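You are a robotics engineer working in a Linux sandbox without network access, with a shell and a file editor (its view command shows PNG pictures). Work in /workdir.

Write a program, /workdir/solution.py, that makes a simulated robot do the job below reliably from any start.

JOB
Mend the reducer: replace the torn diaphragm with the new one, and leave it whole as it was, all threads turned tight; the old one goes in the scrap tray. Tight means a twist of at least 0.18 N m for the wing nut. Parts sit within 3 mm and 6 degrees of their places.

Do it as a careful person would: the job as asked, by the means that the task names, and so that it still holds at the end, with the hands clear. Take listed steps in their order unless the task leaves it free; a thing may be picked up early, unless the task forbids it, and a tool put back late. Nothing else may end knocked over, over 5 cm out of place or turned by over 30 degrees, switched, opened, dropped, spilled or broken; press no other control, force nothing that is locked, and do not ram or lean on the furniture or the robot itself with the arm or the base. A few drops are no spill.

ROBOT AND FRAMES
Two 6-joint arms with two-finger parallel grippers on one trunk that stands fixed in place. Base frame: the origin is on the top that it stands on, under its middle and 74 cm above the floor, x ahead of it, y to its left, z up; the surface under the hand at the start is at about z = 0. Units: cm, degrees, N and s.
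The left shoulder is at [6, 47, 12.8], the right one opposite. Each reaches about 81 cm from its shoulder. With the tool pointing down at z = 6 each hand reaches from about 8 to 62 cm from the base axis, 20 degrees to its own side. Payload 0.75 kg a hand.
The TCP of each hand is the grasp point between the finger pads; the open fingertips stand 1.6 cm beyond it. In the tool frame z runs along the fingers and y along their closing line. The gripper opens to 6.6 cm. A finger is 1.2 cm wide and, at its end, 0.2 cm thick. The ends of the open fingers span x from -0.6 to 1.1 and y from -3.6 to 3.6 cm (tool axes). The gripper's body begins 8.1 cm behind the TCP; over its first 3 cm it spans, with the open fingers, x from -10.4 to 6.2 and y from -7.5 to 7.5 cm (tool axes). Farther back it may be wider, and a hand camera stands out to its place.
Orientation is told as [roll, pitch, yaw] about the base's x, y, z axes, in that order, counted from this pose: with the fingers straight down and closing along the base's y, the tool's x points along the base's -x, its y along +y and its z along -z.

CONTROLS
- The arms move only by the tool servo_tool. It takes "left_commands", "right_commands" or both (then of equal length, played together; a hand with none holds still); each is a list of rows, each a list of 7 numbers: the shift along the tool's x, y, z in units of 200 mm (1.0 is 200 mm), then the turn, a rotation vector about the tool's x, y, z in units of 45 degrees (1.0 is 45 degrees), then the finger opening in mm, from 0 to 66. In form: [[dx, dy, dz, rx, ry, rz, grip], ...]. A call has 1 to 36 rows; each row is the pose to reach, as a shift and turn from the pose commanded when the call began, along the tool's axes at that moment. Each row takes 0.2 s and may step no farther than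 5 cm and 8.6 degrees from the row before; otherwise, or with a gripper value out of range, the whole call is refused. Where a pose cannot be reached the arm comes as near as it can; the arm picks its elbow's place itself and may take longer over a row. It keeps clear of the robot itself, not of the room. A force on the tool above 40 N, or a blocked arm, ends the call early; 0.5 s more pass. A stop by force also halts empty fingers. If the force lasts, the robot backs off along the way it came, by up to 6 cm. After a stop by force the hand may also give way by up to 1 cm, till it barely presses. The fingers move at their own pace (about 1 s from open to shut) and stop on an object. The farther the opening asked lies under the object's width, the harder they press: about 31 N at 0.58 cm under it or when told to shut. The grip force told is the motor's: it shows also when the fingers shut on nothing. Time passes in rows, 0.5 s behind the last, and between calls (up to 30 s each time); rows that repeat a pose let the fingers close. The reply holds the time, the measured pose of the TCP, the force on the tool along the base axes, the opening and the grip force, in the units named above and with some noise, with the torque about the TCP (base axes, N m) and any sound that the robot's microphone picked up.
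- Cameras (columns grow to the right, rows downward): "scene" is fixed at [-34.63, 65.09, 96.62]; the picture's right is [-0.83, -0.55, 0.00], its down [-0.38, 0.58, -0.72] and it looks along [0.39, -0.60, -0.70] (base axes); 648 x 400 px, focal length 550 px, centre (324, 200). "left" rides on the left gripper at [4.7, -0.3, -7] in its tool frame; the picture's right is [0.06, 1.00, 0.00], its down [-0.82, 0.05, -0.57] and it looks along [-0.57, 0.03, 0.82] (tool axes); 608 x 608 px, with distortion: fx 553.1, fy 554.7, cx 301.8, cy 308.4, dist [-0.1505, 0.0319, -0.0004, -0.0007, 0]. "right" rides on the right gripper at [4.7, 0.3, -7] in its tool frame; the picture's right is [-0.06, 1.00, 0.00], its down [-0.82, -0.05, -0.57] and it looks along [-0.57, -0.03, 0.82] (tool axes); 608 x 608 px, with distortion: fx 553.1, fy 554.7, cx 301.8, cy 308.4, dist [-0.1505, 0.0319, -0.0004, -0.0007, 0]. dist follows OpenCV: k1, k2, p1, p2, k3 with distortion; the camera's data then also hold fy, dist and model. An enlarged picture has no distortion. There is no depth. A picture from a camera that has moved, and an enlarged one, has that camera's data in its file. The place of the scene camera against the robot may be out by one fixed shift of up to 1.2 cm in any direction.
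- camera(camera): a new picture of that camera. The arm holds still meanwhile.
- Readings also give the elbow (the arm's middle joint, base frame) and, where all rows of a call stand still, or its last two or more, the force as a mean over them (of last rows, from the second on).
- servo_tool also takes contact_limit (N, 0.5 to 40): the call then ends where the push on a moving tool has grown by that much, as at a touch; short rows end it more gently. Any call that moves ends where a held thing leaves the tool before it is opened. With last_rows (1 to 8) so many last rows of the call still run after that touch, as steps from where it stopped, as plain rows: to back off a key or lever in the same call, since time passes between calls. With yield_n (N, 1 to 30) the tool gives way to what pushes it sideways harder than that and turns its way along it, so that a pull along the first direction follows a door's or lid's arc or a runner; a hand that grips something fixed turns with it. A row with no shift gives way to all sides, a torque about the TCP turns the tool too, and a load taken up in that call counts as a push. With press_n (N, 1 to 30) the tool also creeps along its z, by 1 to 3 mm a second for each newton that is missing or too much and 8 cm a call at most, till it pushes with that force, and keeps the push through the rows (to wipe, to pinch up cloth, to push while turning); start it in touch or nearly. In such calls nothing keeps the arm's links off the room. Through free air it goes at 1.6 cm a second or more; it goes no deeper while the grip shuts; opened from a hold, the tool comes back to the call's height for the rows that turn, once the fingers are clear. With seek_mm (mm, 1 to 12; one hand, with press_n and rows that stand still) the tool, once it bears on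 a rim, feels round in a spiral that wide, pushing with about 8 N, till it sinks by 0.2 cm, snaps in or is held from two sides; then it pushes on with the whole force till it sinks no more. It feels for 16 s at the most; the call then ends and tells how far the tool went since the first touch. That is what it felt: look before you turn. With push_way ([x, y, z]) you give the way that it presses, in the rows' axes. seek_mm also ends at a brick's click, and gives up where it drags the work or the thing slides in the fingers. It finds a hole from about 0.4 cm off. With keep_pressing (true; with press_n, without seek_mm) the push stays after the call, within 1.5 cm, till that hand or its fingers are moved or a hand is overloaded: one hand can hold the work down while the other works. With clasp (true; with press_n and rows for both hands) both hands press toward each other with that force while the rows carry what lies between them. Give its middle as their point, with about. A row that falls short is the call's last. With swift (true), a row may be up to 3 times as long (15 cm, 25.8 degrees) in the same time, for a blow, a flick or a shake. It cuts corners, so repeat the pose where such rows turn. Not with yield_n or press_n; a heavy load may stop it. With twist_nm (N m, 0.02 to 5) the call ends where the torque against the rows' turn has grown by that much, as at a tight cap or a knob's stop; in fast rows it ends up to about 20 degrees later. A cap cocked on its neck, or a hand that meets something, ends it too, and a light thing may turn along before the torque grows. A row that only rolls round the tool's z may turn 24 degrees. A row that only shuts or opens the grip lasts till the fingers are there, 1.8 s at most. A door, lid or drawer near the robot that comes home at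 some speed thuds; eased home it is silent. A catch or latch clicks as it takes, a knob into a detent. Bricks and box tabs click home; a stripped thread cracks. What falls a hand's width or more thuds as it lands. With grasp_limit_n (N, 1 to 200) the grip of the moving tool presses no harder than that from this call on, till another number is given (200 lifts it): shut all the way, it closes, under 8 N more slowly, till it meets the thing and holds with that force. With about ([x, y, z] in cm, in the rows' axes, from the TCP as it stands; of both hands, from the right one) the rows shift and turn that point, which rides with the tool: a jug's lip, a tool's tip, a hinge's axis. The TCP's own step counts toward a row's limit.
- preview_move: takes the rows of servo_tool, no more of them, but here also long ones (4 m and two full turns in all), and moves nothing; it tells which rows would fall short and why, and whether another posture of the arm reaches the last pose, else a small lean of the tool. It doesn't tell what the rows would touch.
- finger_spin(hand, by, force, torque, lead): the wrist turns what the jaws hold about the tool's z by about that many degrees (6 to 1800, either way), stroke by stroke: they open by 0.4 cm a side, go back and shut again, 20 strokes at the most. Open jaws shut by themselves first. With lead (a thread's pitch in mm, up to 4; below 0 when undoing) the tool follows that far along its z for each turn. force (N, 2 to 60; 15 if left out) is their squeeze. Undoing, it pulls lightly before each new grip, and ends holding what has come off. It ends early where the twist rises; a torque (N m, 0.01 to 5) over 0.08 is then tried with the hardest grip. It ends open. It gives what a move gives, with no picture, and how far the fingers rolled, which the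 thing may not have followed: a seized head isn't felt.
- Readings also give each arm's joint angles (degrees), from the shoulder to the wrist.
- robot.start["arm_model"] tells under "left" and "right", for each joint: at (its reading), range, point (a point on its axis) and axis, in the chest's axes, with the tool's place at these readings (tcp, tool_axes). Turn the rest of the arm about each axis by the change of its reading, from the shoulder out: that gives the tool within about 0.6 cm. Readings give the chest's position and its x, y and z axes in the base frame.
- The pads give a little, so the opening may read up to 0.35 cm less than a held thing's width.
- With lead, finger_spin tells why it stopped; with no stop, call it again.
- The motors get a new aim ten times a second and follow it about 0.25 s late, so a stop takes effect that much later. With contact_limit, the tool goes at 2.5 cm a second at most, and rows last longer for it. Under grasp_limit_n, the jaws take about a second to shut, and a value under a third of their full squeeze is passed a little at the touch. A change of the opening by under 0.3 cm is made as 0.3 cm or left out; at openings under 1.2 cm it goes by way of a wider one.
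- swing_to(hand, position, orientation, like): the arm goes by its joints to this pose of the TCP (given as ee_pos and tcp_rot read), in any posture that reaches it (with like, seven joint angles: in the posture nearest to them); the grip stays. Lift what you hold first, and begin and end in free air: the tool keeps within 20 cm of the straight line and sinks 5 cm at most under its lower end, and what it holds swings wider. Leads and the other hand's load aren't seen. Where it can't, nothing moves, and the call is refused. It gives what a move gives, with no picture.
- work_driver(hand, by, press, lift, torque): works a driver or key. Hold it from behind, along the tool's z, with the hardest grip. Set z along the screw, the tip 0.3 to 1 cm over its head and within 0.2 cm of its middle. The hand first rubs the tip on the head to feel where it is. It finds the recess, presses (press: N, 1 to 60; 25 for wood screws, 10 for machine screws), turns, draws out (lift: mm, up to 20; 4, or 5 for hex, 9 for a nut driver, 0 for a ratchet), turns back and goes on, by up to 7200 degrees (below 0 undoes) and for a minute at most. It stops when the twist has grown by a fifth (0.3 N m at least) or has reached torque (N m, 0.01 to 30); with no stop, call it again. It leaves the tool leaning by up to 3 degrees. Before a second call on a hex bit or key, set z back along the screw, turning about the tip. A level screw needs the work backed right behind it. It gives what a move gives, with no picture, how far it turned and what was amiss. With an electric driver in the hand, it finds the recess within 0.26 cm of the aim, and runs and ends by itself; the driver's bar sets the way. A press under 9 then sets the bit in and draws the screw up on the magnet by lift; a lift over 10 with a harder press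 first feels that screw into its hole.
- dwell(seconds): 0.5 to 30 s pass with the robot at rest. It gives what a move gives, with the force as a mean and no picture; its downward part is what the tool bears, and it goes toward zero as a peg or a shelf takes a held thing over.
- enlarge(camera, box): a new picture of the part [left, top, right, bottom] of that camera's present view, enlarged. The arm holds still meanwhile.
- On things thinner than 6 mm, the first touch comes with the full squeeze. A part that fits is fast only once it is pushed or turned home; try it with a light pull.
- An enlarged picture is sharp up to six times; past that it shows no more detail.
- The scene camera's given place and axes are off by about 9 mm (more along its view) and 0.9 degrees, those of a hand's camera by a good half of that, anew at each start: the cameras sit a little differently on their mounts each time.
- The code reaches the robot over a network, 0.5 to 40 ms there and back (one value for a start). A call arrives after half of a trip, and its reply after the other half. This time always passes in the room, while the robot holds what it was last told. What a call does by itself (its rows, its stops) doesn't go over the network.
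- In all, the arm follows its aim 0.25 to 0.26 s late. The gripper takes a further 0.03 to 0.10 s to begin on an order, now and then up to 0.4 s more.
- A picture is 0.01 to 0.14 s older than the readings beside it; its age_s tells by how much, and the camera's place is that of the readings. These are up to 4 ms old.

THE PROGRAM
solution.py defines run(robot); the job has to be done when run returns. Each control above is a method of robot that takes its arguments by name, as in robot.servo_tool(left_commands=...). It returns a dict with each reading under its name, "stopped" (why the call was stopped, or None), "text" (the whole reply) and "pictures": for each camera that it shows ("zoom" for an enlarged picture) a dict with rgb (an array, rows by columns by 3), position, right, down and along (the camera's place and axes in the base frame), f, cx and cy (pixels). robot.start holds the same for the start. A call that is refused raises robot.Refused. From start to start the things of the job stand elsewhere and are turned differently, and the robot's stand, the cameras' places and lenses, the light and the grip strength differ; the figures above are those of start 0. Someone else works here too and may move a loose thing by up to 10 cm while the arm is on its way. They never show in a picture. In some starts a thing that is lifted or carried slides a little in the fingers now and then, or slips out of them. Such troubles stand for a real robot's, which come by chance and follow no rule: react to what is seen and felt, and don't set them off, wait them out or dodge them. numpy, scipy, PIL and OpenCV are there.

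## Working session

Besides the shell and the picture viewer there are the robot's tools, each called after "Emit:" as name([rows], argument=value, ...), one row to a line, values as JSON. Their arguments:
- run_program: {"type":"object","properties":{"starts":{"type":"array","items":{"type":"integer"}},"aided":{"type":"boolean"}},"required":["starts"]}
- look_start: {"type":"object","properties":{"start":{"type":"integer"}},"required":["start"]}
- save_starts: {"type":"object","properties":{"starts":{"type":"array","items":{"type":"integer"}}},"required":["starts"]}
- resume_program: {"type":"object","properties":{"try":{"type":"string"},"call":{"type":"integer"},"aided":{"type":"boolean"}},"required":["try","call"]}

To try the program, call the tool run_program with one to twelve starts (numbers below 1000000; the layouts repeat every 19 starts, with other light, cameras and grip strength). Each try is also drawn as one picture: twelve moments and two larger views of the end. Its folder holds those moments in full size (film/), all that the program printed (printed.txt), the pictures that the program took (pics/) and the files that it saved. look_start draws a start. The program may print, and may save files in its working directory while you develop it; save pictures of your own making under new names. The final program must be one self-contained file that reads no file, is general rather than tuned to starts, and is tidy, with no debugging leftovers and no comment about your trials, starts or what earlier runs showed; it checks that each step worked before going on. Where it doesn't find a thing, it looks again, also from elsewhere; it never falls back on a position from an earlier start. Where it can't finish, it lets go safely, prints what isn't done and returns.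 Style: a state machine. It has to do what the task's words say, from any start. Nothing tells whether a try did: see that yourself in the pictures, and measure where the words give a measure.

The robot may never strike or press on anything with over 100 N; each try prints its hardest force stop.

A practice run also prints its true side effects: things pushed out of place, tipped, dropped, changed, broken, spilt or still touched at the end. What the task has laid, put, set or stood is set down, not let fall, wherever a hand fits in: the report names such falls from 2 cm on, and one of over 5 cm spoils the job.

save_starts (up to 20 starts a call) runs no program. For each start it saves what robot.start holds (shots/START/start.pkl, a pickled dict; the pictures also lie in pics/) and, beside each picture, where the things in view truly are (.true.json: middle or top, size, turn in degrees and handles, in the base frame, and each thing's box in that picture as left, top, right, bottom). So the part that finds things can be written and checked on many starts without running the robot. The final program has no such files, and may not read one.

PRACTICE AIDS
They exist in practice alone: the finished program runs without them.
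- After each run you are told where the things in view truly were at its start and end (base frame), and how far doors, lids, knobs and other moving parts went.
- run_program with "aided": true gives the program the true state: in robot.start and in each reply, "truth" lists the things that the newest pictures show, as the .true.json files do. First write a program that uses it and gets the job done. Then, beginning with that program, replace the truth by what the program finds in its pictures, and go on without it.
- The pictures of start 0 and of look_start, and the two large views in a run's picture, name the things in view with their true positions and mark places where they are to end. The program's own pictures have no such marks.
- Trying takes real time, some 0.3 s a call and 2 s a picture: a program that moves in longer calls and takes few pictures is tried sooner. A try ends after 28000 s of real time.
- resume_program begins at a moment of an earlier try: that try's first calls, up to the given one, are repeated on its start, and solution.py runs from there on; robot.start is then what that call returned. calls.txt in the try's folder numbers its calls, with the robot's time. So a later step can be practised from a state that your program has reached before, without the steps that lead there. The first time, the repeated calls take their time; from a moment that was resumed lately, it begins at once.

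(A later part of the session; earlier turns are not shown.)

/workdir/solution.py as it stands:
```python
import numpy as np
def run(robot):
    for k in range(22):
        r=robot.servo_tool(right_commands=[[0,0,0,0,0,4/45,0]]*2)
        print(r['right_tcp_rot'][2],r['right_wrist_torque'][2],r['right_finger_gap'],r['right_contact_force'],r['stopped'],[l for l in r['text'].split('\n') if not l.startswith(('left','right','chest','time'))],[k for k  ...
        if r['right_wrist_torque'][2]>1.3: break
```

```bash
cd /workdir; ls; wc -l src/*.py; cat mk.sh; cat build.py; cat devlib.py
```

```text
build.py
crop.py
dev.py
devlib.py
e1.py
e2.py
e3.py
e4.py
e5.py
lib0.py
mk.sh
mont.py
pics
plot.py
runs
shots
solution.py
src
start0
t1.py
t10.py
t11.py
t12.py
t13.py
t14.py
t2.py
t3.py
t4.py
t5.py
t6.py
t7.py
t8.py
t9.py
tmp
xlib.py
  210 src/arm.py
   64 src/chain.py
  312 src/geom.py
  430 src/job.py
   80 src/models.py
  125 src/world.py
 1221 total
cd /workdir; cat devlib.py $1 > tmp/x.py; python3 build.py geom,models,chain,arm,world,job tmp/x.py
import sys,re
def build(parts,extra=None):
    out=[]
    for p in parts:
        s=open(f'/workdir/src/{p}.py').read()
        s=re.sub(r'(?m)^from (geom|models|chain|arm|world|job) import \*\n','',s)
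        out.append(s.strip('\n'))
    if extra: out.append(open(extra).read())
    open('/workdir/solution.py','w').write('\n\n\n'.join(out).rstrip('\n')+'\n')
if __name__=='__main__':
    build(sys.argv[1].split(','),sys.argv[2] if len(sys.argv)>2 else None)
import pickle
from PIL import Image, ImageDraw
np.set_printoptions(suppress=True,linewidth=200,precision=2)
DUMPS=[0]; CLOCK=[None]; KEEP=[]
def log(*a):
    f=lambda x: '%.2f/%d'%(x.score,x.count) if isinstance(x,Fit) else '%.2f'%x if isinstance(x,float) else str(x)
    print('[%d]'%DUMPS[0],*map(f,a))
def dump(view,items,tag):
    im=Image.fromarray(view.rgb); d=ImageDraw.Draw(im); sh,at=items[0]
    for u,v in view.edges(sh,at,items[1:],4)[1]: d.point([(u,v),(u+1,v)],fill=(0,255,0))
    im.save('d%03d_%s.jpg'%(DUMPS[0],tag),quality=88); DUMPS[0]+=1
def truth_of(r,name): return [t for t in r.get('truth',[]) if t['name']==name]
def cheat(job):
    b=job.bench; s=job.robot.start
    c=truth_of(s,'reducer cover')[0]['centre']; b.reducer=flat(c[0],c[1])
    t=truth_of(s,'leaflet')[0]; b.leaflet=flat(*t['centre'][:2],0,t['yaw']+90)
    t=truth_of(s,'scrap tray')[0]; b.tray.at=flat(*t['centre'][:2],0,t['yaw']+90)
    t=truth_of(s,'new diaphragm')[0]; b.fresh.at=flat(*t['centre'][:2])
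    b.cover.at=raised(b.reducer,FLANGE_Z); b.torn.at=raised(b.reducer,SEAT_Z)
    for k in (1,-1): b.nuts[k].at=b.stud(k,LUG_TOP)
def views(job,a,target,name,ds=(22,15),dys=(0,60,-60)):
    a.grip=66.
    for dy in dys:
        for d in ds:
            job.travel(a,job.bench.viewpoint(a,np.array(target),d,a.bearing(target)+dy)); r=a.robot.camera(camera=a.side)
            KEEP.append(dict(name=name,pic=r['pictures'][a.side],cam=a.camera,mount=a.mount,gap=a.gap,truth=r.get('truth')))
    pickle.dump(KEEP,open('log.pkl','wb'))
META=[]
def _look(self):
    r=self.robot.camera(camera=self.side); pic=r['pictures'][self.side]
    class R:
        def camera(s,**k): return r
    keep=self.robot; self.robot=R()
    try: v=_old_look(self)
    finally: self.robot=keep
    META.append(dict(n=DUMPS[0],side=self.side,q=self.q,errors=self.errors,mount=self.mount,tool=self.tool,gap=self.gap,held=self.held and self.held.name,hold=self.hold,truth=r.get('truth'),time=r.get('time'),stage=STAGE[0],pic={k:x for k,x in pic.items() if k!='rgb'},jpg=cv2.imencode('.png',pic['rgb'])[1] if self.held is not None else None))
    pickle.dump(META[-1],open('meta.pkl','ab'))
    return v
STAGE=['']
_old_look=Arm.look; Arm.look=_look
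```

```bash
cd /workdir; cat src/geom.py
```

```text
import numpy as np
import cv2
from scipy.optimize import least_squares
from scipy.spatial import ConvexHull
from scipy.spatial.transform import Rotation

# ---------------------------------------------------------------- poses (4 x 4, cm and degrees)


def pose(place=(0, 0, 0), axes=None):
    out = np.eye(4)
    out[:3, 3] = place
    if axes is not None:
        out[:3, :3] = axes
    return out


def turn(vector):
    return Rotation.from_rotvec(np.asarray(vector, float), degrees=True).as_matrix()


def flat(x, y, z=0.0, yaw=0.0):
    return pose((x, y, z), turn((0, 0, yaw)))


def inv(p):
    return pose(-p[:3, :3].T @ p[:3, 3], p[:3, :3].T)


def apply(p, points):
    return np.asarray(points, float) @ p[:3, :3].T + p[:3, 3]


def step_pose(step):
    return pose(step[:3], turn(step[3:]))


def pose_step(p):
    return np.r_[p[:3, 3], Rotation.from_matrix(p[:3, :3]).as_rotvec(degrees=True)]


def yaw_of(p):
    return np.degrees(np.arctan2(p[1, 0] - p[0, 1], p[0, 0] + p[1, 1]))


def tilt_of(p):
    return np.degrees(np.arccos(np.clip(p[2, 2], -1, 1)))


def wrap(angle, period=360.0):
    return (angle + period / 2) % period - period / 2


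def norm(v):
    return float(np.linalg.norm(v))


def ramp(value, none, full):
    return np.clip((value - none) / (full - none), 0, 1)


# ---------------------------------------------------------------- shapes made of convex solids


def lathe(profile, centre=(0, 0), sides=48, phase=0.0):
    """Corners of a solid turned about z; the profile lists (radius, height)."""
    a = np.radians(phase + np.arange(sides) * 360 / sides)
    return np.vstack([np.c_[centre[0] + r * np.cos(a), centre[1] + r * np.sin(a), np.full(sides, z)]
                      for r, z in profile])


def prism(outline, low, high):
    return np.array([(x, y, z) for z in (low, high) for x, y in outline], float)


def slab(half_x, half_y, low, high):
    return prism([(-half_x, -half_y), (half_x, -half_y), (half_x, half_y), (-half_x, half_y)], low, high)


def paired(corners):
    """A solid and its twin half a turn round."""
    return [corners, corners * (-1, -1, 1)]


class Shape:
    """Convex solids; those in `drawn` give edges to look for, and all of them hide what lies behind.

    The points in `patch` lie on its surface where that has the named colour."""

    def __init__(self, drawn, plain=(), colour=None, patch=None, crease=32.0):
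        self.colour, self.patch = colour, patch
        self.planes, self.spheres, edges, first = [], [], [], 0
        for k, corners in enumerate(list(drawn) + list(plain)):
            hull = ConvexHull(corners)
            self.planes.append(np.unique(hull.equations.round(5), axis=0))
            middle = (corners.max(0) + corners.min(0)) / 2
            self.spheres.append((middle, np.linalg.norm(corners - middle, axis=1).max()))
            if k < len(drawn):
                for face, others in enumerate(hull.neighbors):
                    for away, other in enumerate(others):
                        n1, n2 = hull.equations[face, :3], hull.equations[other, :3]
                        if other > face and n1 @ n2 < 0.99999:
                            edges.append(np.r_[np.delete(hull.simplices[face], away) + first, n1, n2, k])
                first += len(corners)
        if edges:
            edges = np.array(edges)
            self.corners = np.vstack(drawn)
            self.ends = edges[:, :2].astype(int)
            self.n1, self.n2, self.owner = edges[:, 2:5], edges[:, 5:8], edges[:, 8]
            self.sharp = (self.n1 * self.n2).sum(1) < np.cos(np.radians(crease))

    def hides(self, eye, points, owners=-1):
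        """Which of the points are hidden from the eye (both in the shape's frame) or lie on another solid."""
        rays = points - eye
        length = np.linalg.norm(rays, axis=1)
        hidden, owners = np.zeros(len(points), bool), np.broadcast_to(owners, len(points))
        for k, (planes, (middle, radius)) in enumerate(zip(self.planes, self.spheres)):
            along = rays @ (middle - eye) / length
            near = np.flatnonzero(~hidden & (norm(middle - eye) ** 2 - along ** 2 < radius ** 2))
            if len(near):
                height = planes[:, :3] @ eye + planes[:, 3] + np.where(owners[near, None] == k, 0.004, -0.004)
                slope = rays[near] @ planes[:, :3].T
                t = -height / np.where(np.abs(slope) < 1e-9, 1e-9, slope)
                enter = np.where(slope < 0, t, 0).max(1)
                leave = np.where(slope >= 0, t, np.inf).min(1)
                hidden[near] = (enter < leave) & (enter < 1)
        return hidden

    def outline(self, eye, spacing):
        """Points on the edges that show from the eye, about `spacing` radians apart, and their directions."""
        a, b = self.corners[self.ends[:, 0]], self.corners[self.ends[:, 1]]
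        front1, front2 = ((eye - a) * self.n1).sum(1) > 0, ((eye - a) * self.n2).sum(1) > 0
        shown = np.flatnonzero((front1 != front2) | (self.sharp & front1))
        a, b = a[shown], b[shown]
        span = np.linalg.norm(np.cross(a - eye, b - eye), axis=1) / ((a - eye) * (b - eye)).sum(1).clip(1e-3)
        total = np.r_[0, np.cumsum(span.clip(1e-6, 2))]
        marks = np.arange(spacing / 2, total[-1], spacing)
        k = np.searchsorted(total, marks) - 1
        part = (marks - total[k]) / (total[k + 1] - total[k])
        points = a[k] + part[:, None] * (b[k] - a[k])
        seen = ~self.hides(eye, points, self.owner[shown][k])
        self.last = (shown[k][seen], part[seen])
        return points[seen], ((b - a) / np.linalg.norm(b - a, axis=1)[:, None])[k][seen]


# ---------------------------------------------------------------- pictures


class View:
    """One picture with its lens. All poses handed to it are in the camera's frame."""

    def __init__(self, picture):
        self.rgb = np.ascontiguousarray(picture["rgb"])
        self.focal = np.array([picture["f"], picture.get("fy", picture["f"])], float)
        self.centre = np.array([picture["cx"], picture["cy"]], float) - 0.5
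        self.dist = np.array(picture.get("dist", np.zeros(5)), float)
        self.size = np.array(self.rgb.shape[1::-1])
        self.told = pose(picture["position"], Rotation.from_matrix(
            np.array([picture["right"], picture["down"], picture["along"]], float).T).as_matrix())
        self.smooth = cv2.GaussianBlur(self.rgb.astype(np.float32), (0, 0), 0.8)
        r, g, b = cv2.split(100 * np.sqrt(self.smooth / 255 + 0.02))
        self.tone = cv2.merge([(r + g + b) / 3, 0.9 * (r - b), 1.3 * (g - (r + b) / 2)])

    def coloured(self, name):
        """How much each pixel has the colour, from 0 to 1."""
        r, g, b = cv2.split(self.smooth)
        if name == "red":
            return ramp((r - np.maximum(g, b)) / (r + 20), 0.2, 0.35)
        if name == "blue":
            return ramp((b - np.maximum(r, g)) / (b + 20), 0.2, 0.35)
        if name == "brass":
            return ramp((g - b) / (r + 20), 0.18, 0.32) * ramp(r - g, -5, 5)
        if name == "pale":
            return ramp(r / np.percentile(r, 97), 0.45, 0.7) * ramp(g / (r + 1), 0.6, 0.75)
        return ramp(np.maximum(r, b), 150, 110) * ramp(np.abs(r - b) / (r + b + 20), 0.25, 0.15)

    def project(self, points):
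        x, y = (points[:, :2] / points[:, 2:].clip(0.5)).T.clip(-1.3, 1.3)
        k1, k2, p1, p2, k3 = self.dist
        rr = x * x + y * y
        gain = 1 + rr * (k1 + rr * (k2 + rr * k3))
        return np.c_[x * gain + 2 * p1 * x * y + p2 * (rr + 2 * x * x),
                     y * gain + p1 * (rr + 2 * y * y) + 2 * p2 * x * y] * self.focal + self.centre

    def rays(self, pixels):
        lens = np.array([[self.focal[0], 0, self.centre[0]], [0, self.focal[1], self.centre[1]], [0, 0, 1]])
        plane = cv2.undistortPoints(np.asarray(pixels, float).reshape(-1, 1, 2), lens, self.dist)[:, 0]
        return np.c_[plane, np.ones(len(plane))]

    def inside(self, pixels, margin=3):
        return ((pixels > margin) & (pixels < self.size - 1 - margin)).all(1)

    def shown(self, points, blockers):
        """The points' pixels, and which of them are in plain sight."""
        pixels = self.project(points)
        keep = self.inside(pixels)
        for other, other_at in blockers:
            back = inv(other_at)
            keep[keep] = ~other.hides(back[:3, 3], apply(back, points[keep]))
        return pixels, keep

    def patch(self, shape, at, blockers):
        """The pixels that should have the shape's colour."""
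        if shape.colour is None:
            return np.zeros((0, 2), int)
        pixels, keep = self.shown(apply(at, shape.patch), [*blockers, (shape, at)])
        return np.round(pixels[keep]).astype(int)

    def edges(self, shape, at, blockers=(), gap=4.0):
        """Visible edge points of a shape: in its own frame, in the picture, and their normals there."""
        points, ways = shape.outline(inv(at)[:3, 3], gap / self.focal[0])
        seen = apply(at, points)
        pixels, keep = self.shown(seen, blockers)
        ahead = self.project(seen + 0.01 * ways @ at[:3, :3].T) - pixels
        normals = ahead[:, ::-1] * (1, -1) / np.linalg.norm(ahead, axis=1).clip(1e-9)[:, None]
        shape.last = (shape.last[0][keep], shape.last[1][keep])
        return points[keep], pixels[keep], normals[keep]

    def nearest_edges(self, pixels, normals, reach):
        """Offset along each normal of the likeliest edge within reach, and its strength from 0 to 1."""
        span = int(np.ceil(reach)) + 2
        steps = np.arange(-span, span + 1, dtype=float)
        line = pixels[:, None] + steps[None, :, None] * normals[:, None]
        side = (normals[:, ::-1] * (1, -1))[:, None]
        profile = sum(cv2.remap(self.tone, (line + s * side).astype(np.float32), None, cv2.INTER_LINEAR,
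                                borderMode=cv2.BORDER_REPLICATE) for s in (-1.5, 0, 1.5)) / 3
        slope = np.linalg.norm(profile[:, 2:] - profile[:, :-2], axis=2) / 2
        left, mid, right = slope[:, :-2], slope[:, 1:-1], slope[:, 2:]
        strength = np.where((mid > left) & (mid >= right), mid ** 2 / (mid ** 2 + 1.5 ** 2), 0)
        best = (strength * np.exp(-0.5 * (steps[2:-2] / (0.7 * reach)) ** 2)).argmax(1)
        rows = np.arange(len(pixels))
        left, mid, right = left[rows, best], mid[rows, best], right[rows, best]
        fine = 0.5 * (right - left) / (2 * mid - left - right).clip(1e-6)
        return steps[2:-2][best] + fine.clip(-0.5, 0.5), strength[rows, best]

    def fit(self, shape, at, sigma, blockers=(), reach=8.0):
        """Settles a shape's edges on the picture's, keeping within about sigma (own frame) of the start."""
        start, prior = at, np.diag(1 / np.square(np.asarray(sigma, float)))
        found = Fit(at)
        for near in np.r_[np.geomspace(reach, 2.0, 6), 2.0]:
            points, pixels, normals = self.edges(shape, at, blockers)
            if len(points) < 12:
                return Fit(at)
            offset, strength = self.nearest_edges(pixels, normals, near)
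            goal = pixels + offset[:, None] * normals
            slopes = np.stack([((self.project(apply(at @ step_pose(s), points)) - pixels) * normals).sum(1)
                               for s in 0.01 * np.eye(6)], axis=1) / 0.01
            for _ in range(3):
                miss = ((goal - self.project(apply(at, points))) * normals).sum(1)
                weight = 0.25 * strength ** 2 / (1 + (miss / (0.4 * near)) ** 2) ** 2
                info = slopes.T @ (slopes * weight[:, None])
                at = at @ step_pose(np.linalg.solve(
                    info + prior, slopes.T @ (weight * miss) - prior @ pose_step(inv(start) @ at)))
            found = Fit(at, float(np.mean(strength * np.exp(-0.5 * (miss / 1.0) ** 2))), len(points), info)
        return found

    def response(self, shrink):
        """For each of twelve edge directions, how much each pixel looks like such an edge."""
        small = cv2.resize(self.tone, None, fx=1 / shrink, fy=1 / shrink, interpolation=cv2.INTER_AREA)
        gx, gy = cv2.Sobel(small, cv2.CV_32F, 1, 0) / 8, cv2.Sobel(small, cv2.CV_32F, 0, 1) / 8
        xx, xy, yy = (gx * gx).sum(2), (gx * gy).sum(2), (gy * gy).sum(2)
        maps = []
        for a in np.arange(12) * np.pi / 12:
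            power = xx * np.cos(a) ** 2 + 2 * xy * np.cos(a) * np.sin(a) + yy * np.sin(a) ** 2
            like = (power / (xx + yy + 1e-6)) ** 4 * (xx + yy) / (xx + yy + 2.0 ** 2)
            like = cv2.GaussianBlur(cv2.dilate(like.astype(np.float32), np.ones((2, 2))), (0, 0), 0.8)
            maps.append(like - 0.7 * cv2.blur(like, (9, 9)))
        return maps

    def search(self, shape, guesses, window, sigma, blockers=(), shrink=3, tries=4):
        """Slides each guess in its own plane by up to `window` pixels, then fits the best few and keeps the best."""
        span, colour = int(window / shrink), self.coloured(shape.colour)
        maps = self.response(shrink) + [cv2.resize(colour, None, fx=1 / shrink, fy=1 / shrink, interpolation=cv2.INTER_AREA)]
        maps = [cv2.copyMakeBorder(m, span, span + 1, span, span + 1, cv2.BORDER_CONSTANT, value=0) for m in maps]

        def tally(kinds, pixels):
            cells = np.round((pixels + 0.5) / shrink - 0.5).astype(int)
            return sum(maps[k][v:v + 2 * span + 1, u:u + 2 * span + 1] for k, (u, v) in zip(kinds, cells))

        ranked = []
        for at in guesses:
            points, pixels, normals = self.edges(shape, at, blockers)
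            if len(points) < 12:
                continue
            pick = np.linspace(0, len(points) - 1, min(len(points), 220)).astype(int)
            bins = np.round(np.arctan2(normals[pick, 1], normals[pick, 0]) / np.pi * 12).astype(int) % 12
            patch = self.patch(shape, at, blockers)
            votes = tally(bins, pixels[pick]) / (len(pick) + 15) * (1 + 2 * tally([12] * len(patch), patch) / (len(patch) + 1))
            middle = apply(at, points).mean(0)
            for _ in range(2):
                v, u = np.unravel_index(votes.argmax(), votes.shape)
                ray = self.rays(self.project(middle[None]) + shrink * np.array([u - span, v - span]))[0]
                ranked.append((votes[v, u], pose(ray * (middle @ at[:3, 2]) / (ray @ at[:3, 2]) - middle) @ at))
                votes[max(v - 4, 0):v + 5, max(u - 4, 0):u + 5] = -np.inf
        ranked.sort(key=lambda item: -item[0])
        fits = [self.fit(shape, at, sigma, blockers, 3.0 * shrink) for _, at in ranked[:tries]]
        for fit in fits:
            u, v = self.patch(shape, fit.at, blockers).T
            fit.colour = float(colour[v, u].mean()) if len(u) else 0.5 if shape.colour else 1.0
        return max(fits, key=lambda fit: fit.merit, default=Fit(np.eye(4)))


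class Fit:
    """A shape's pose in a picture, the share of its edges that were found, their number, and its certainty."""

    def __init__(self, at, score=0.0, count=0, info=None):
        self.at, self.score, self.count, self.colour = at, score, count, 1.0
        self.info = np.zeros((6, 6)) if info is None else info

    @property
    def merit(self):
        return self.score * self.count / (self.count + 15) * (0.4 + 0.6 * min(1.0, self.colour / 0.7))
```

```bash
cd /workdir; cat src/models.py src/chain.py
```

```text
from geom import *

# ---------------------------------------------------------------- the parts (own frames: origin under the middle, z up)

STUD_Y, STUD_TOP = 6.6, 7.1
SEAT_Z, FLANGE_Z, LUG_TOP = 4.6, 5.0, 5.6       # where diaphragm, cover and nuts rest
THREAD_TOP, PITCH = 6.23, 0.1                   # where a nut rests before its thread takes
TRAY_FLOOR, LEAFLET_TOP = 0.4, 26.5


def along_x(corners, y, z):
    """A turned solid laid over, so that its axis points along -x."""
    return np.c_[-corners[:, 2], corners[:, 0] + y, corners[:, 1] + z]


def ring(radius, z, centre=(0, 0), sides=48):
    """A wafer that only adds a round edge."""
    return lathe([(radius, z), (radius, z + 0.012)], centre, sides)


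def rounded(half_x, half_y, radius, low, high):
    return prism([(x * (half_x - radius + radius * np.cos(a)), y * (half_y - radius + radius * np.sin(a)))
                  for x in (-1, 1) for y in (-1, 1) for a in np.radians([0, 30, 60, 90])], low, high)


def lugs(low, high):
    a = np.radians(np.linspace(16, 90, 5))
    side = [(1.67, 4.55)] + list(zip(0.43 + 0.6 * np.cos(a), 6.89 + 0.6 * np.sin(a)))
    return paired(prism(side + [(-x, y) for x, y in side], low, high))


def base_solids():
    bolts = [lathe([(0.61, 0.3), (0.61, 0.74)], (x, y), 6, 30) for x in (-3.7, 3.7) for y in (-7.2, 7.2)]
    studs = paired(lathe([(0.3, 4.9), (0.3, STUD_TOP - 0.15), (0.19, STUD_TOP)], (0, STUD_Y), 14))
    solenoid = along_x(lathe([(1.34, 4), (1.34, 7.0), (1.15, 7.2)], sides=20), -2.0, 1.9)
    return [slab(4.99, 8.48, 0, 0.37), *bolts, *studs, solenoid]


def cover_solids(low):
    return [lathe([(5.2, low), (5.2, 0.6), (4.0, 1.3), (1.6, 2.3)], sides=64), *lugs(low, 0.6),
            lathe([(1.59, 2.0), (1.59, 4.0), (1.4, 4.2)], sides=36)]


def nut_solids():
    wing = [(0.5, 0.12), (1.15, 0.36), (1.55, 1.08), (1.46, 1.59), (1.04, 1.67), (0.5, 0.83)]
    return [lathe([(0.7, 0), (0.7, 0.85)], sides=24), ring(0.335, 0.85, sides=16),
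            *paired(np.array([(x, y, z) for y, z in wing for x in (-0.14, 0.14)]))]


def diaphragm(colour):
    solids = [lathe([(4.2, 0), (4.2, 0.24)], sides=64), ring(2.21, 0.4),
              lathe([(0.61, 0.4), (0.61, 2.05), (0.56, 2.1)], sides=24)]
    return Shape(solids, [], colour, lathe([(2.8, 0.3), (3.7, 0.3)], sides=12))


def leaflet():
    sheet = np.array([(x + thick, y, z) for x, z in ((-9.65, 0), (4.9, LEAFLET_TOP)) for y in (-21, 21) for thick in (0, 0.03)])
    margins = [(-9.75 + 14.55 * part, y, LEAFLET_TOP * part) for part in np.linspace(0.04, 0.96, 7) for y in (-19.7, -6.5, 6.5, 19.7)]
    return Shape([sheet, slab(9.6, 21, 0, 0.03)], [], "pale", np.array(margins))


def fingers(gap):
    """Both fingers in the tool's frame."""
    corners = [(0.83, 0, 1.64), (0.83, 0.13, 1.64), (-0.18, 0, 1.7), (-0.18, 0.13, 1.7),
               (1.97, 0.6, -4.36), (1.97, 2.98, -4.36), (-2.64, 0.68, -4.3), (-2.64, 2.98, -4.3)]
    return Shape([(np.array(corners) + (0, gap / 2, 0)) * (1, side, 1) for side in (-1, 1)], crease=170)


BODY_FILL = [lathe([(4.9, 0.4), (4.9, 3.9)], sides=24),
             along_x(lathe([(0.8, 4), (0.8, 5.7), (0.45, 7.2)], sides=8), 2.1, 2.4)]
SOLENOID = along_x(lathe([(1.4, 5.9), (1.4, 6.6)], sides=8), -2.0, 1.9)
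CLOSED = Shape(base_solids() + [c + (0, 0, FLANGE_Z) for c in cover_solids(-1.0)], BODY_FILL, "blue", SOLENOID)
OPEN = Shape(base_solids() + [lathe([(5.2, 4.15), (5.2, FLANGE_Z)], sides=64), *lugs(3.8, FLANGE_Z),
                              ring(4.43, FLANGE_Z, sides=64)], BODY_FILL, "blue", SOLENOID)
COVER = Shape(cover_solids(0.0) + paired(ring(0.36, 0.6, (0, STUD_Y), 16)), [], "pale", lathe([(4.6, 1.05), (3.0, 1.8)], sides=10))
NUT = Shape(nut_solids(), [], "brass", np.vstack([lathe([(0.52, 0.88), (0.73, 0.45)], sides=10),
                                                  [(x, y, 1.0) for x in (-0.16, 0.16) for y in (-1.1, 1.1)]]))
TORN, FRESH, LEAFLET = diaphragm("dark"), diaphragm("red"), leaflet()
TRAY = Shape([rounded(6.47, 7.47, 1.0, 0, 2.65), rounded(6.23, 7.23, 0.8, 2.65, 2.662)], [], "red",
             np.array([(x, y, 2.7) for x in (-5.2, -2, 2, 5.2) for y in (-6.2, -2, 2, 6.2)]))
from geom import *

# ---------------------------------------------------------------- the arm's kinematics

DOWN = np.diag([-1.0, 1.0, -1.0])
JOINTS = [0, 1, 3, 4, 5, 6]


def told_pose(reply, side):
    angles = reply[side + "_tcp_rot"]
    return pose(reply[side + "_ee_pos"], Rotation.from_euler("xyz", angles, degrees=True).as_matrix() @ DOWN)


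def gap_between(goal, now):
    """Shift and turn, along the base's axes, that lead from one pose to the other."""
    return np.r_[goal[:3, 3] - now[:3, 3], Rotation.from_matrix(goal[:3, :3] @ now[:3, :3].T).as_rotvec(degrees=True)]


class Chain:
    def __init__(self, start, side):
        model = start["arm_model"][side]
        self.at = np.array(model["at"], float)[JOINTS]
        self.range = np.array(model["range"], float)[JOINTS]
        self.points = np.array(model["point"], float)[JOINTS] + start["chest position"]
        axes = np.array(model["axis"], float)[JOINTS]
        self.axes = axes / np.linalg.norm(axes, axis=1)[:, None]
        self.tool = pose(np.add(model["tcp"], start["chest position"]),
                         Rotation.from_matrix(np.array(model["tool_axes"], float).T).as_matrix())

    def frames(self, q):
        """The tool's pose, and each joint's axis and a point on it."""
        spins = Rotation.from_rotvec(self.axes * (q - self.at)[:, None], degrees=True).as_matrix()
        total, axes, points = np.eye(4), [], []
        for spin, axis, point in zip(spins, self.axes, self.points):
            axes.append(total[:3, :3] @ axis)
            points.append(apply(total, point))
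            total = total @ pose(point - spin @ point, spin)
        return total @ self.tool, np.array(axes), np.array(points)

    def forward(self, q):
        return self.frames(q)[0]

    def slopes(self, q):
        tool, axes, points = self.frames(q)
        return tool, np.vstack([np.radians(np.cross(axes, tool[:3, 3] - points)).T, axes.T])

    def inverse(self, goal, q):
        q = np.array(q, float)
        for _ in range(40):
            tool, slopes = self.slopes(q)
            change = np.linalg.solve(slopes.T @ slopes + 1e-5 * np.eye(6), slopes.T @ gap_between(goal, tool))
            q += change * min(1.0, 15.0 / max(norm(change), 1e-9))
            if norm(change) < 1e-4:
                break
        return q

    def read(self, reply, side):
        """Joint angles from a reply; the finer pose reading makes up for their rounding."""
        q = np.array(reply[side + "_joint angles"], float)[JOINTS]
        tool, slopes = self.slopes(q)
        weight = 1 / np.array([0.01, 0.01, 0.01, 0.04, 0.04, 0.04])
        a = slopes * weight[:, None]
        return q + np.linalg.solve(a.T @ a + np.eye(6) / 0.04 ** 2,
                                   a.T @ (gap_between(told_pose(reply, side), tool) * weight))
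```

```bash
cd /workdir; cat src/arm.py src/world.py
```

```text
from chain import *
from models import *

GIVE = np.array([0.8, 0.67, 0.39, 0.8, 0.85, 4.5])      # degrees that each joint yields to 1 N m
DOUBT = np.array([0.6, 0.8, 0.6, 0.2, 0.2, 0.1])        # N m by which a torque reading may stray
SAG = np.array([0.0, -0.6, -0.2, 0.0, 0.0, 0.0])        # degrees from the joints' rest to their command
SPREAD = np.array([4, 3, 3, 4, 4, 5, 1.5, 1.5, 0.15, 0.5, 0.5, 0.5, 0.5, 0.5, 0.5])
TIP = 1.7                                               # the fingertips beyond the TCP


def down(x, y, z, yaw=0.0, lean=0.0):
    """The tool pointing down with its camera looking toward `yaw`, the fingertips leaning that way."""
    return flat(x, y, z, yaw) @ pose(axes=DOWN @ turn((0, -lean, 0)))


def heading(tool):
    return np.degrees(np.arctan2(-tool[0, 1], tool[1, 1]))


def raised(p, height):
    return pose((0, 0, height)) @ p


def softened(info, shift, angle):
    """Square root of a fit's information, after allowing for errors that the fit cannot see."""
    spread = np.linalg.inv(info + 1e-4 * np.eye(6)) + np.diag(np.repeat([shift, angle], 3) ** 2)
    return np.linalg.cholesky(np.linalg.inv(spread)).T


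class Arm:
    """One arm. Its poses are true ones: the readings, put right by what the hand camera has seen."""

    def __init__(self, robot, side):
        self.robot, self.side, self.chain = robot, side, Chain(robot.start, side)
        self.sign = s = 1 if side == "left" else -1
        self.base = self.chain.points[0, :2]
        axes = np.array([[0.06 * s, 0.998, -0.002 * s], [-0.816, 0.048 * s, -0.576], [-0.575, 0.036 * s, 0.818]])
        self.built_mount = pose((4.7, -0.3 * s, -7), Rotation.from_matrix(axes.T).as_matrix())
        self.errors = np.zeros(15)
        self.sightings, self.finger_fit = [], None
        self.grip = 66.0
        self.held = self.hold = None
        self.note(robot.start)

    def note(self, reply):
        self.reply, self.q = reply, self.chain.read(reply, self.side)
        self.gap = reply[self.side + "_finger_gap"]
        self.force = np.array(reply.get(self.side + "_mean force", reply[self.side + "_contact_force"]), float)
        _, axes, points = self.chain.frames(self.q)
        self.torque = -np.cross(axes, points[4] - points) @ self.force / 100 - axes @ reply[self.side + "_wrist_torque"]

    # -- calibration: six joint offsets, a shift of the base and the camera's seat

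    def tool_at(self, q, errors):
        return pose(errors[6:9]) @ self.chain.forward(q + errors[:6])

    def mount_at(self, errors):
        return self.built_mount @ step_pose(errors[9:])

    @property
    def tool(self):
        return self.tool_at(self.q, self.errors)

    @property
    def mount(self):
        return self.mount_at(self.errors)

    @property
    def camera(self):
        return self.tool @ self.mount

    def calibrate(self):
        def misses(errors):
            mount, out = self.mount_at(errors), [errors / SPREAD]
            if self.finger_fit is not None:
                out.append(softened(self.finger_fit.info, 0.03, 1.0) @ pose_step(inv(mount @ self.finger_fit.at)))
            for q, seen, weight, place in self.sightings:
                out.append(weight @ pose_step(inv(self.tool_at(q, errors) @ mount @ seen) @ place))
            return np.concatenate(out)

        self.errors = least_squares(misses, self.errors, x_scale=SPREAD, loss="soft_l1", f_scale=2.0, max_nfev=12).x

    def look(self):
        view = View(self.robot.camera(camera=self.side)["pictures"][self.side])
        if self.gap > 3.5 and self.held is None and (self.finger_fit is None or self.finger_fit.score < 0.8):
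            guesses = [inv(self.built_mount @ pose((0, 0, d))) for d in np.arange(-1.2, 1.3, 0.3)]
            fit = view.search(fingers(self.gap), guesses, 80, [0.5, 0.5, 0.5, 1, 1, 1], tries=6)
            if fit.score > (self.finger_fit.score if self.finger_fit else 0.7):
                self.finger_fit = fit
                self.calibrate()
        return view

    # -- reach

    def joints_for(self, goal, near):
        return self.chain.inverse(pose(-self.errors[6:9]) @ goal, near + self.errors[:6]) - self.errors[:6]

    def bearing(self, place):
        """The yaw at which the wrist stands in the middle of its range over a place."""
        x, y = np.asarray(place)[:2] - self.base
        return np.degrees(np.arctan2(y, x))

    def solve(self, goal):
        """The joint angles for a pose, or None where the arm doesn't reach it."""
        bearing = self.bearing(goal[:, 3])
        q = self.joints_for(goal, [-self.sign * bearing, 0, 100, 0, 80, self.sign * wrap(heading(goal) - bearing)])
        low, high = self.chain.range.T
        inside = (q > low + [3, 3, 15, 3, 3, 3]).all() and (q < high - 3).all()
        return q if inside and norm(gap_between(goal, self.tool_at(q, self.errors))) < 0.05 else None

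    # -- motion

    def friction(self, q):
        """A little less than the torques at which each joint starts to slide backward and forward."""
        points = self.chain.frames(q)[2]
        reach = norm((points[4] - points[1])[:2]) / 100
        return np.array([[-0.14, -0.3 - 3.6 * reach, -1.05, -0.015, -0.07, -0.02],
                         [0.14, 0.23 + 1.6 * reach, 0.8, 0.015, 0.07, 0.02]])

    def send(self, rows, **options):
        self.note(self.robot.servo_tool(**{self.side + "_commands": rows}, **options))
        return self.reply["stopped"]

    def play(self, path, hold=1, **options):
        """Runs joint targets as rows, leading each joint through its friction."""
        start, before, torque, aims = self.q, self.q, self.torque, [self.q + GIVE * self.torque]
        for q in path:
            low, high = self.friction(q)
            way = np.sign(q - before) * (np.abs(q - before) > 0.01)
            torque = np.select([way < 0, way > 0], [low, high], np.clip(torque, low, high))
            aim = q + GIVE * torque
            step = gap_between(self.chain.forward(aim), self.chain.forward(aims[-1]))
            aims += list(np.linspace(aims[-1], aim, 2 + int(max(norm(step[:3]) / 4.6, norm(step[3:]) / 8.2)))[1:])
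            before = q
        back = inv(self.chain.forward(aims[0] + SAG))
        steps = [pose_step(back @ self.chain.forward(aim + SAG)) for aim in aims[1:] + aims[-1:] * hold]
        stopped = self.send([[*(s[:3] / 20).tolist(), *(s[3:] / 45).tolist(), self.grip] for s in steps], **options)
        expected = np.where((self.q - start) * way > 0.06, torque, np.clip((aims[-1] - self.q) / GIVE, low, high))
        self.torque = np.where(np.abs(expected - self.torque) < DOUBT, expected, self.torque)
        return stopped

    def move(self, goal, pace=2.5):
        """A straight move at `pace` cm a row; tells why it stopped, if it did."""
        end = self.solve(goal)
        if end is None:
            return "out of reach"
        while True:
            start = self.tool[:3, 3]
            count = 1 + int(max(norm(goal[:3, 3] - start) / pace, (abs(end - self.q)[[0, 4, 5]]).sum() / 7.5))
            path = []
            for part in np.arange(1, min(count, 22) + 1) / count:
                q = self.q + part * (end - self.q)
                path.append(self.joints_for(pose(start + part * (goal[:3, 3] - start), self.tool_at(q, self.errors)[:3, :3]), q))
            stopped = self.play(path)
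            if stopped or count <= 22:
                return stopped

    def trim(self, goal, sink=0.0):
        """Sinks by the big joints, which so keep their way of sliding, and steers sideways by the wrist."""
        way, slopes = gap_between(goal, self.tool), self.chain.slopes(self.q + self.errors[:6])[1]
        change = np.linalg.solve(slopes, [0, 0, -sink, 0, 0, way[5]])
        change[3:5] += 0.8 * np.linalg.lstsq(slopes[:2, 3:5], way[:2], rcond=None)[0]
        return self.play([self.q + change])

    def settle(self, goal, close=0.12, high=0.2, tries=4):
        """Corrects with all joints until the tool is near the goal."""
        for _ in range(tries):
            way = gap_between(goal, self.tool)
            if norm(way[:2]) < close and abs(way[2]) < high and norm(way[3:]) < 0.8:
                return True
            if abs(way[2]) < high and norm(way[:2]) < 0.2 and norm(way[3:]) < 0.6:
                self.trim(goal)
            else:
                self.play([self.q + 0.85 * (self.joints_for(goal, self.q) - self.q)])
        return False

    def descend(self, goal, step=0.3):
        """Goes straight down to the goal, or until the tool bears on something; tells how high it stays."""
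        stalled = 0
        while stalled < 3:
            height = self.tool[2, 3] - goal[2, 3]
            if height < 0.07:
                break
            sink = min(step, max(0.7 * height, 0.1))
            if self.trim(goal, sink):
                break
            stalled = stalled + 1 if self.tool[2, 3] - goal[2, 3] > height - 0.15 * sink else 0
        return self.tool[2, 3] - goal[2, 3]

    def relax(self):
        """Takes the strain off the joints, so that they neither press nor creep."""
        middle = self.friction(self.q).mean(0)
        step = pose_step(inv(self.chain.forward(self.q + GIVE * self.torque + SAG))
                         @ self.chain.forward(self.q + GIVE * middle + SAG))
        self.send([[*(step[:3] / 20 * k).tolist(), *(step[3:] / 45 * k).tolist(), self.grip] for k in (0.5, 1, 1, 1)])

    def press(self, force, rows, **options):
        """Creeps along the fingers until it pushes with that force; below 0 it pulls."""
        return self.send([[0, 0, 0, 0, 0, 0, self.grip]] * rows, press_n=abs(force),
                         push_way=[0, 0, float(np.sign(force))], **options)

    def set_grip(self, width, **options):
        self.grip = float(np.clip(10 * width, 0, 66))
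        return self.send([[0, 0, 0, 0, 0, 0, self.grip]] * 3, **options)

    def roll(self, angle, pace=20.0, sink=0.0, hold=0, **options):
        """Turns the hand about its own axis; a positive angle is counter-clockwise, seen from above."""
        count = max(1, int(np.ceil(abs(angle) / pace)))
        rows = [[0, 0, sink / 20 * k / count, 0, 0, -angle / 45 * k / count, self.grip] for k in range(1, count + 1)]
        return self.send(rows + rows[-1:] * hold, **options)
from arm import *

# ---------------------------------------------------------------- the bench and what stands on it


class Trouble(Exception):
    """A step went wrong in a way that another try may mend."""


class Thing:
    """A loose part: where it was last seen, and where the fingers take it."""

    def __init__(self, name, shape, radius, height, period=None, width=0.0, tips=0.0, turned=0.0):
        self.name, self.shape, self.radius, self.height = name, shape, radius, height
        self.period = period        # the turn after which it looks the same; None if it is round
        self.width, self.tips, self.turned = width, tips, turned
        self.at = None


def upright(p, z=None):
    return flat(p[0, 3], p[1, 3], p[2, 3] if z is None else z, yaw_of(p))


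def apart(a, b):
    return norm(a[:2, 3] - b[:2, 3])


def distance_to(shape, at, points):
    """About how far the nearest of the points is from a shape."""
    own = apply(inv(at), points)
    return min((own @ planes[:, :3].T + planes[:, 3]).max(1).min() for planes in shape.planes)


MAST = Shape([], [lathe([(5.0, 0), (5.0, 6), (3.5, 11)], sides=12),
                  np.vstack([lathe([(2.8, 10)], sides=8), lathe([(2.8, 60)], (-14, 0), 8)])])
REDUCER_BULK = Shape([], [slab(5, 8.5, 0, 0.8), lathe([(5.2, 0), (5.2, 5.6)], sides=16), slab(1.1, 7.5, 4, 5.6),
                          prism([(-7.3, -3.4), (-7.3, 3), (9, -5), (9, 5)], 0, 3.4)])
HAND = np.array([(x, s * y, z) for s in (-1, 1) for x, y, z in [
    (3, 7.5, -8.1), (-3, 7.5, -8.1), (-10.4, 3, -8.1), (-10.4, 3, -15), (6.2, 3, -8.1), (5, 1.5, -6),
    (4, 4, -20), (-4, 4, -20), (2, 5.5, -4.3), (-2.6, 5.5, -4.3), (1.4, 3.8, -1.3), (-1.4, 3.8, -1.3), (0.3, 2.3, 1.7)]])


class Bench:
    """What is known of the table, and the choice of poses that keep clear of it all."""

    def __init__(self):
        self.reducer = self.leaflet = None
        self.nuts = {s: Thing("wing nut", NUT, 1.7, 1.7, 180, 1.3, 0.35, 90) for s in (1, -1)}
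        self.cover = Thing("cover", COVER, 7.6, 4.2, 180, 3.15, 2.7)
        self.torn = Thing("torn diaphragm", DIAPHRAGM, 4.2, 2.1, None, 1.1, 0.95)
        self.fresh = Thing("new diaphragm", DIAPHRAGM, 4.2, 2.1, None, 1.1, 0.95)
        self.tray = Thing("scrap tray", TRAY, 9.9, 2.8, 180)
        self.things = [*self.nuts.values(), self.cover, self.torn, self.fresh, self.tray]

    def stud(self, side, z=0.0, reducer=None):
        return (self.reducer if reducer is None else reducer) @ flat(0, side * STUD_Y, z)

    def risk(self, tool):
        """A cost that grows as the hand nears the leaflet, the mast or the reducer."""
        points = apply(tool, HAND)
        return sum(weight * max(0.0, margin - distance_to(shape, at, points)) ** 2 for shape, at, margin, weight in (
            (LEAFLET, self.leaflet, 5.0, 1.0), (MAST, np.eye(4), 4.0, 1.0), (REDUCER_BULK, self.reducer, 0.3, 30.0)))

    def cost(self, arm, tools):
        """How hard it is for the arm to take all these poses; infinite if it can't."""
        total = 0.0
        for tool in tools:
            q = arm.solve(tool)
            if q is None:
                return np.inf
            total += self.risk(tool) + (max(0.0, 55 - q[2]) / 15) ** 2 + (max(0.0, q[2] - 150) / 8) ** 2 + (q[5] / 170) ** 4
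        return total

    def choose(self, arm, options):
        """The poses of the best among (own cost, poses)."""
        best, chosen = np.inf, None
        for own, tools in sorted(options, key=lambda option: option[0]):
            total = own + self.cost(arm, tools) if own < best else np.inf
            if total < best:
                best, chosen = total, tools
        if chosen is None:
            raise Trouble("a place is out of reach")
        return chosen

    def viewpoint(self, arm, target, distance, yaw=None, firm=1.0):
        """A pose from which the hand camera has the target in the free part of its picture."""
        yaw = heading(arm.tool) if yaw is None else yaw
        ahead = apply(arm.built_mount, np.array([0, -0.16, 0.987]) * distance)
        options = []
        for change in range(-180, 180, 15):
            for lean in (0, 15, 30):
                tool = down(0, 0, 0, yaw + change, lean)
                options.append((firm * (change / 40) ** 2 + lean / 5, [pose(target - tool[:3, :3] @ ahead) @ tool]))
        return self.choose(arm, options)[0]

    def top_between(self, a, b, radius, skip=None):
        """The height of the tallest thing within `radius` of the line between two places."""
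        a, way = a[:2, 3], b[:2, 3] - a[:2, 3]
        tops = [(self.reducer, 8.6, STUD_TOP)]
        tops += [(t.at, 1.6 if t is self.cover else t.radius, t.at[2, 3] + t.height)
                 for t in self.things if t is not skip and t.at is not None]
        if self.cover is not skip:
            tops.append((self.cover.at, self.cover.radius, self.cover.at[2, 3] + 2.3))
        near = [top for at, size, top in tops
                if norm(a + way * np.clip((at[:2, 3] - a) @ way / max(way @ way, 1e-6), 0, 1) - at[:2, 3]) < size + radius]
        return max(near, default=0.0)

    def free_spot(self, arm, thing, arms):
        """A bare place on the table, near the reducer, where this arm can set the thing down."""
        others = [(t.at[:2, 3], t.radius) for t in self.things if t is not thing and t.at is not None]
        others += [(a.base, 14.0) for a in arms] + [(a.base - (12, 0), 10.0) for a in arms] + [(np.zeros(2), 5.5)]
        ranked = []
        for x in np.arange(-8.0, 44.0, 2.0):
            for y in np.arange(-44.0, 45.0, 2.0):
                place = np.array([[x, y, 0.5]])
                room = min(*(norm(place[0, :2] - middle) - size for middle, size in others),
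                           distance_to(REDUCER_BULK, self.reducer, place), distance_to(LEAFLET, self.leaflet, place) - 2)
                room -= thing.radius
                if room > 1.5:
                    reach = norm(place[0, :2] - arm.base)
                    ranked.append((max(0.0, 5.5 - room) ** 2 + norm(place[0, :2] - self.reducer[:2, 3]) / 6
                                   + max(0.0, reach - 42) / 4 + max(0.0, 22 - reach) / 2 + max(0.0, -x) / 2, x, y))
        options = [(own, [down(x, y, thing.tips + TIP, arm.bearing((x, y)) + change)])
                   for own, x, y in sorted(ranked)[:25] for change in (-90, -45, 0, 45, 90)]
        return self.choose(arm, options)[0]
```

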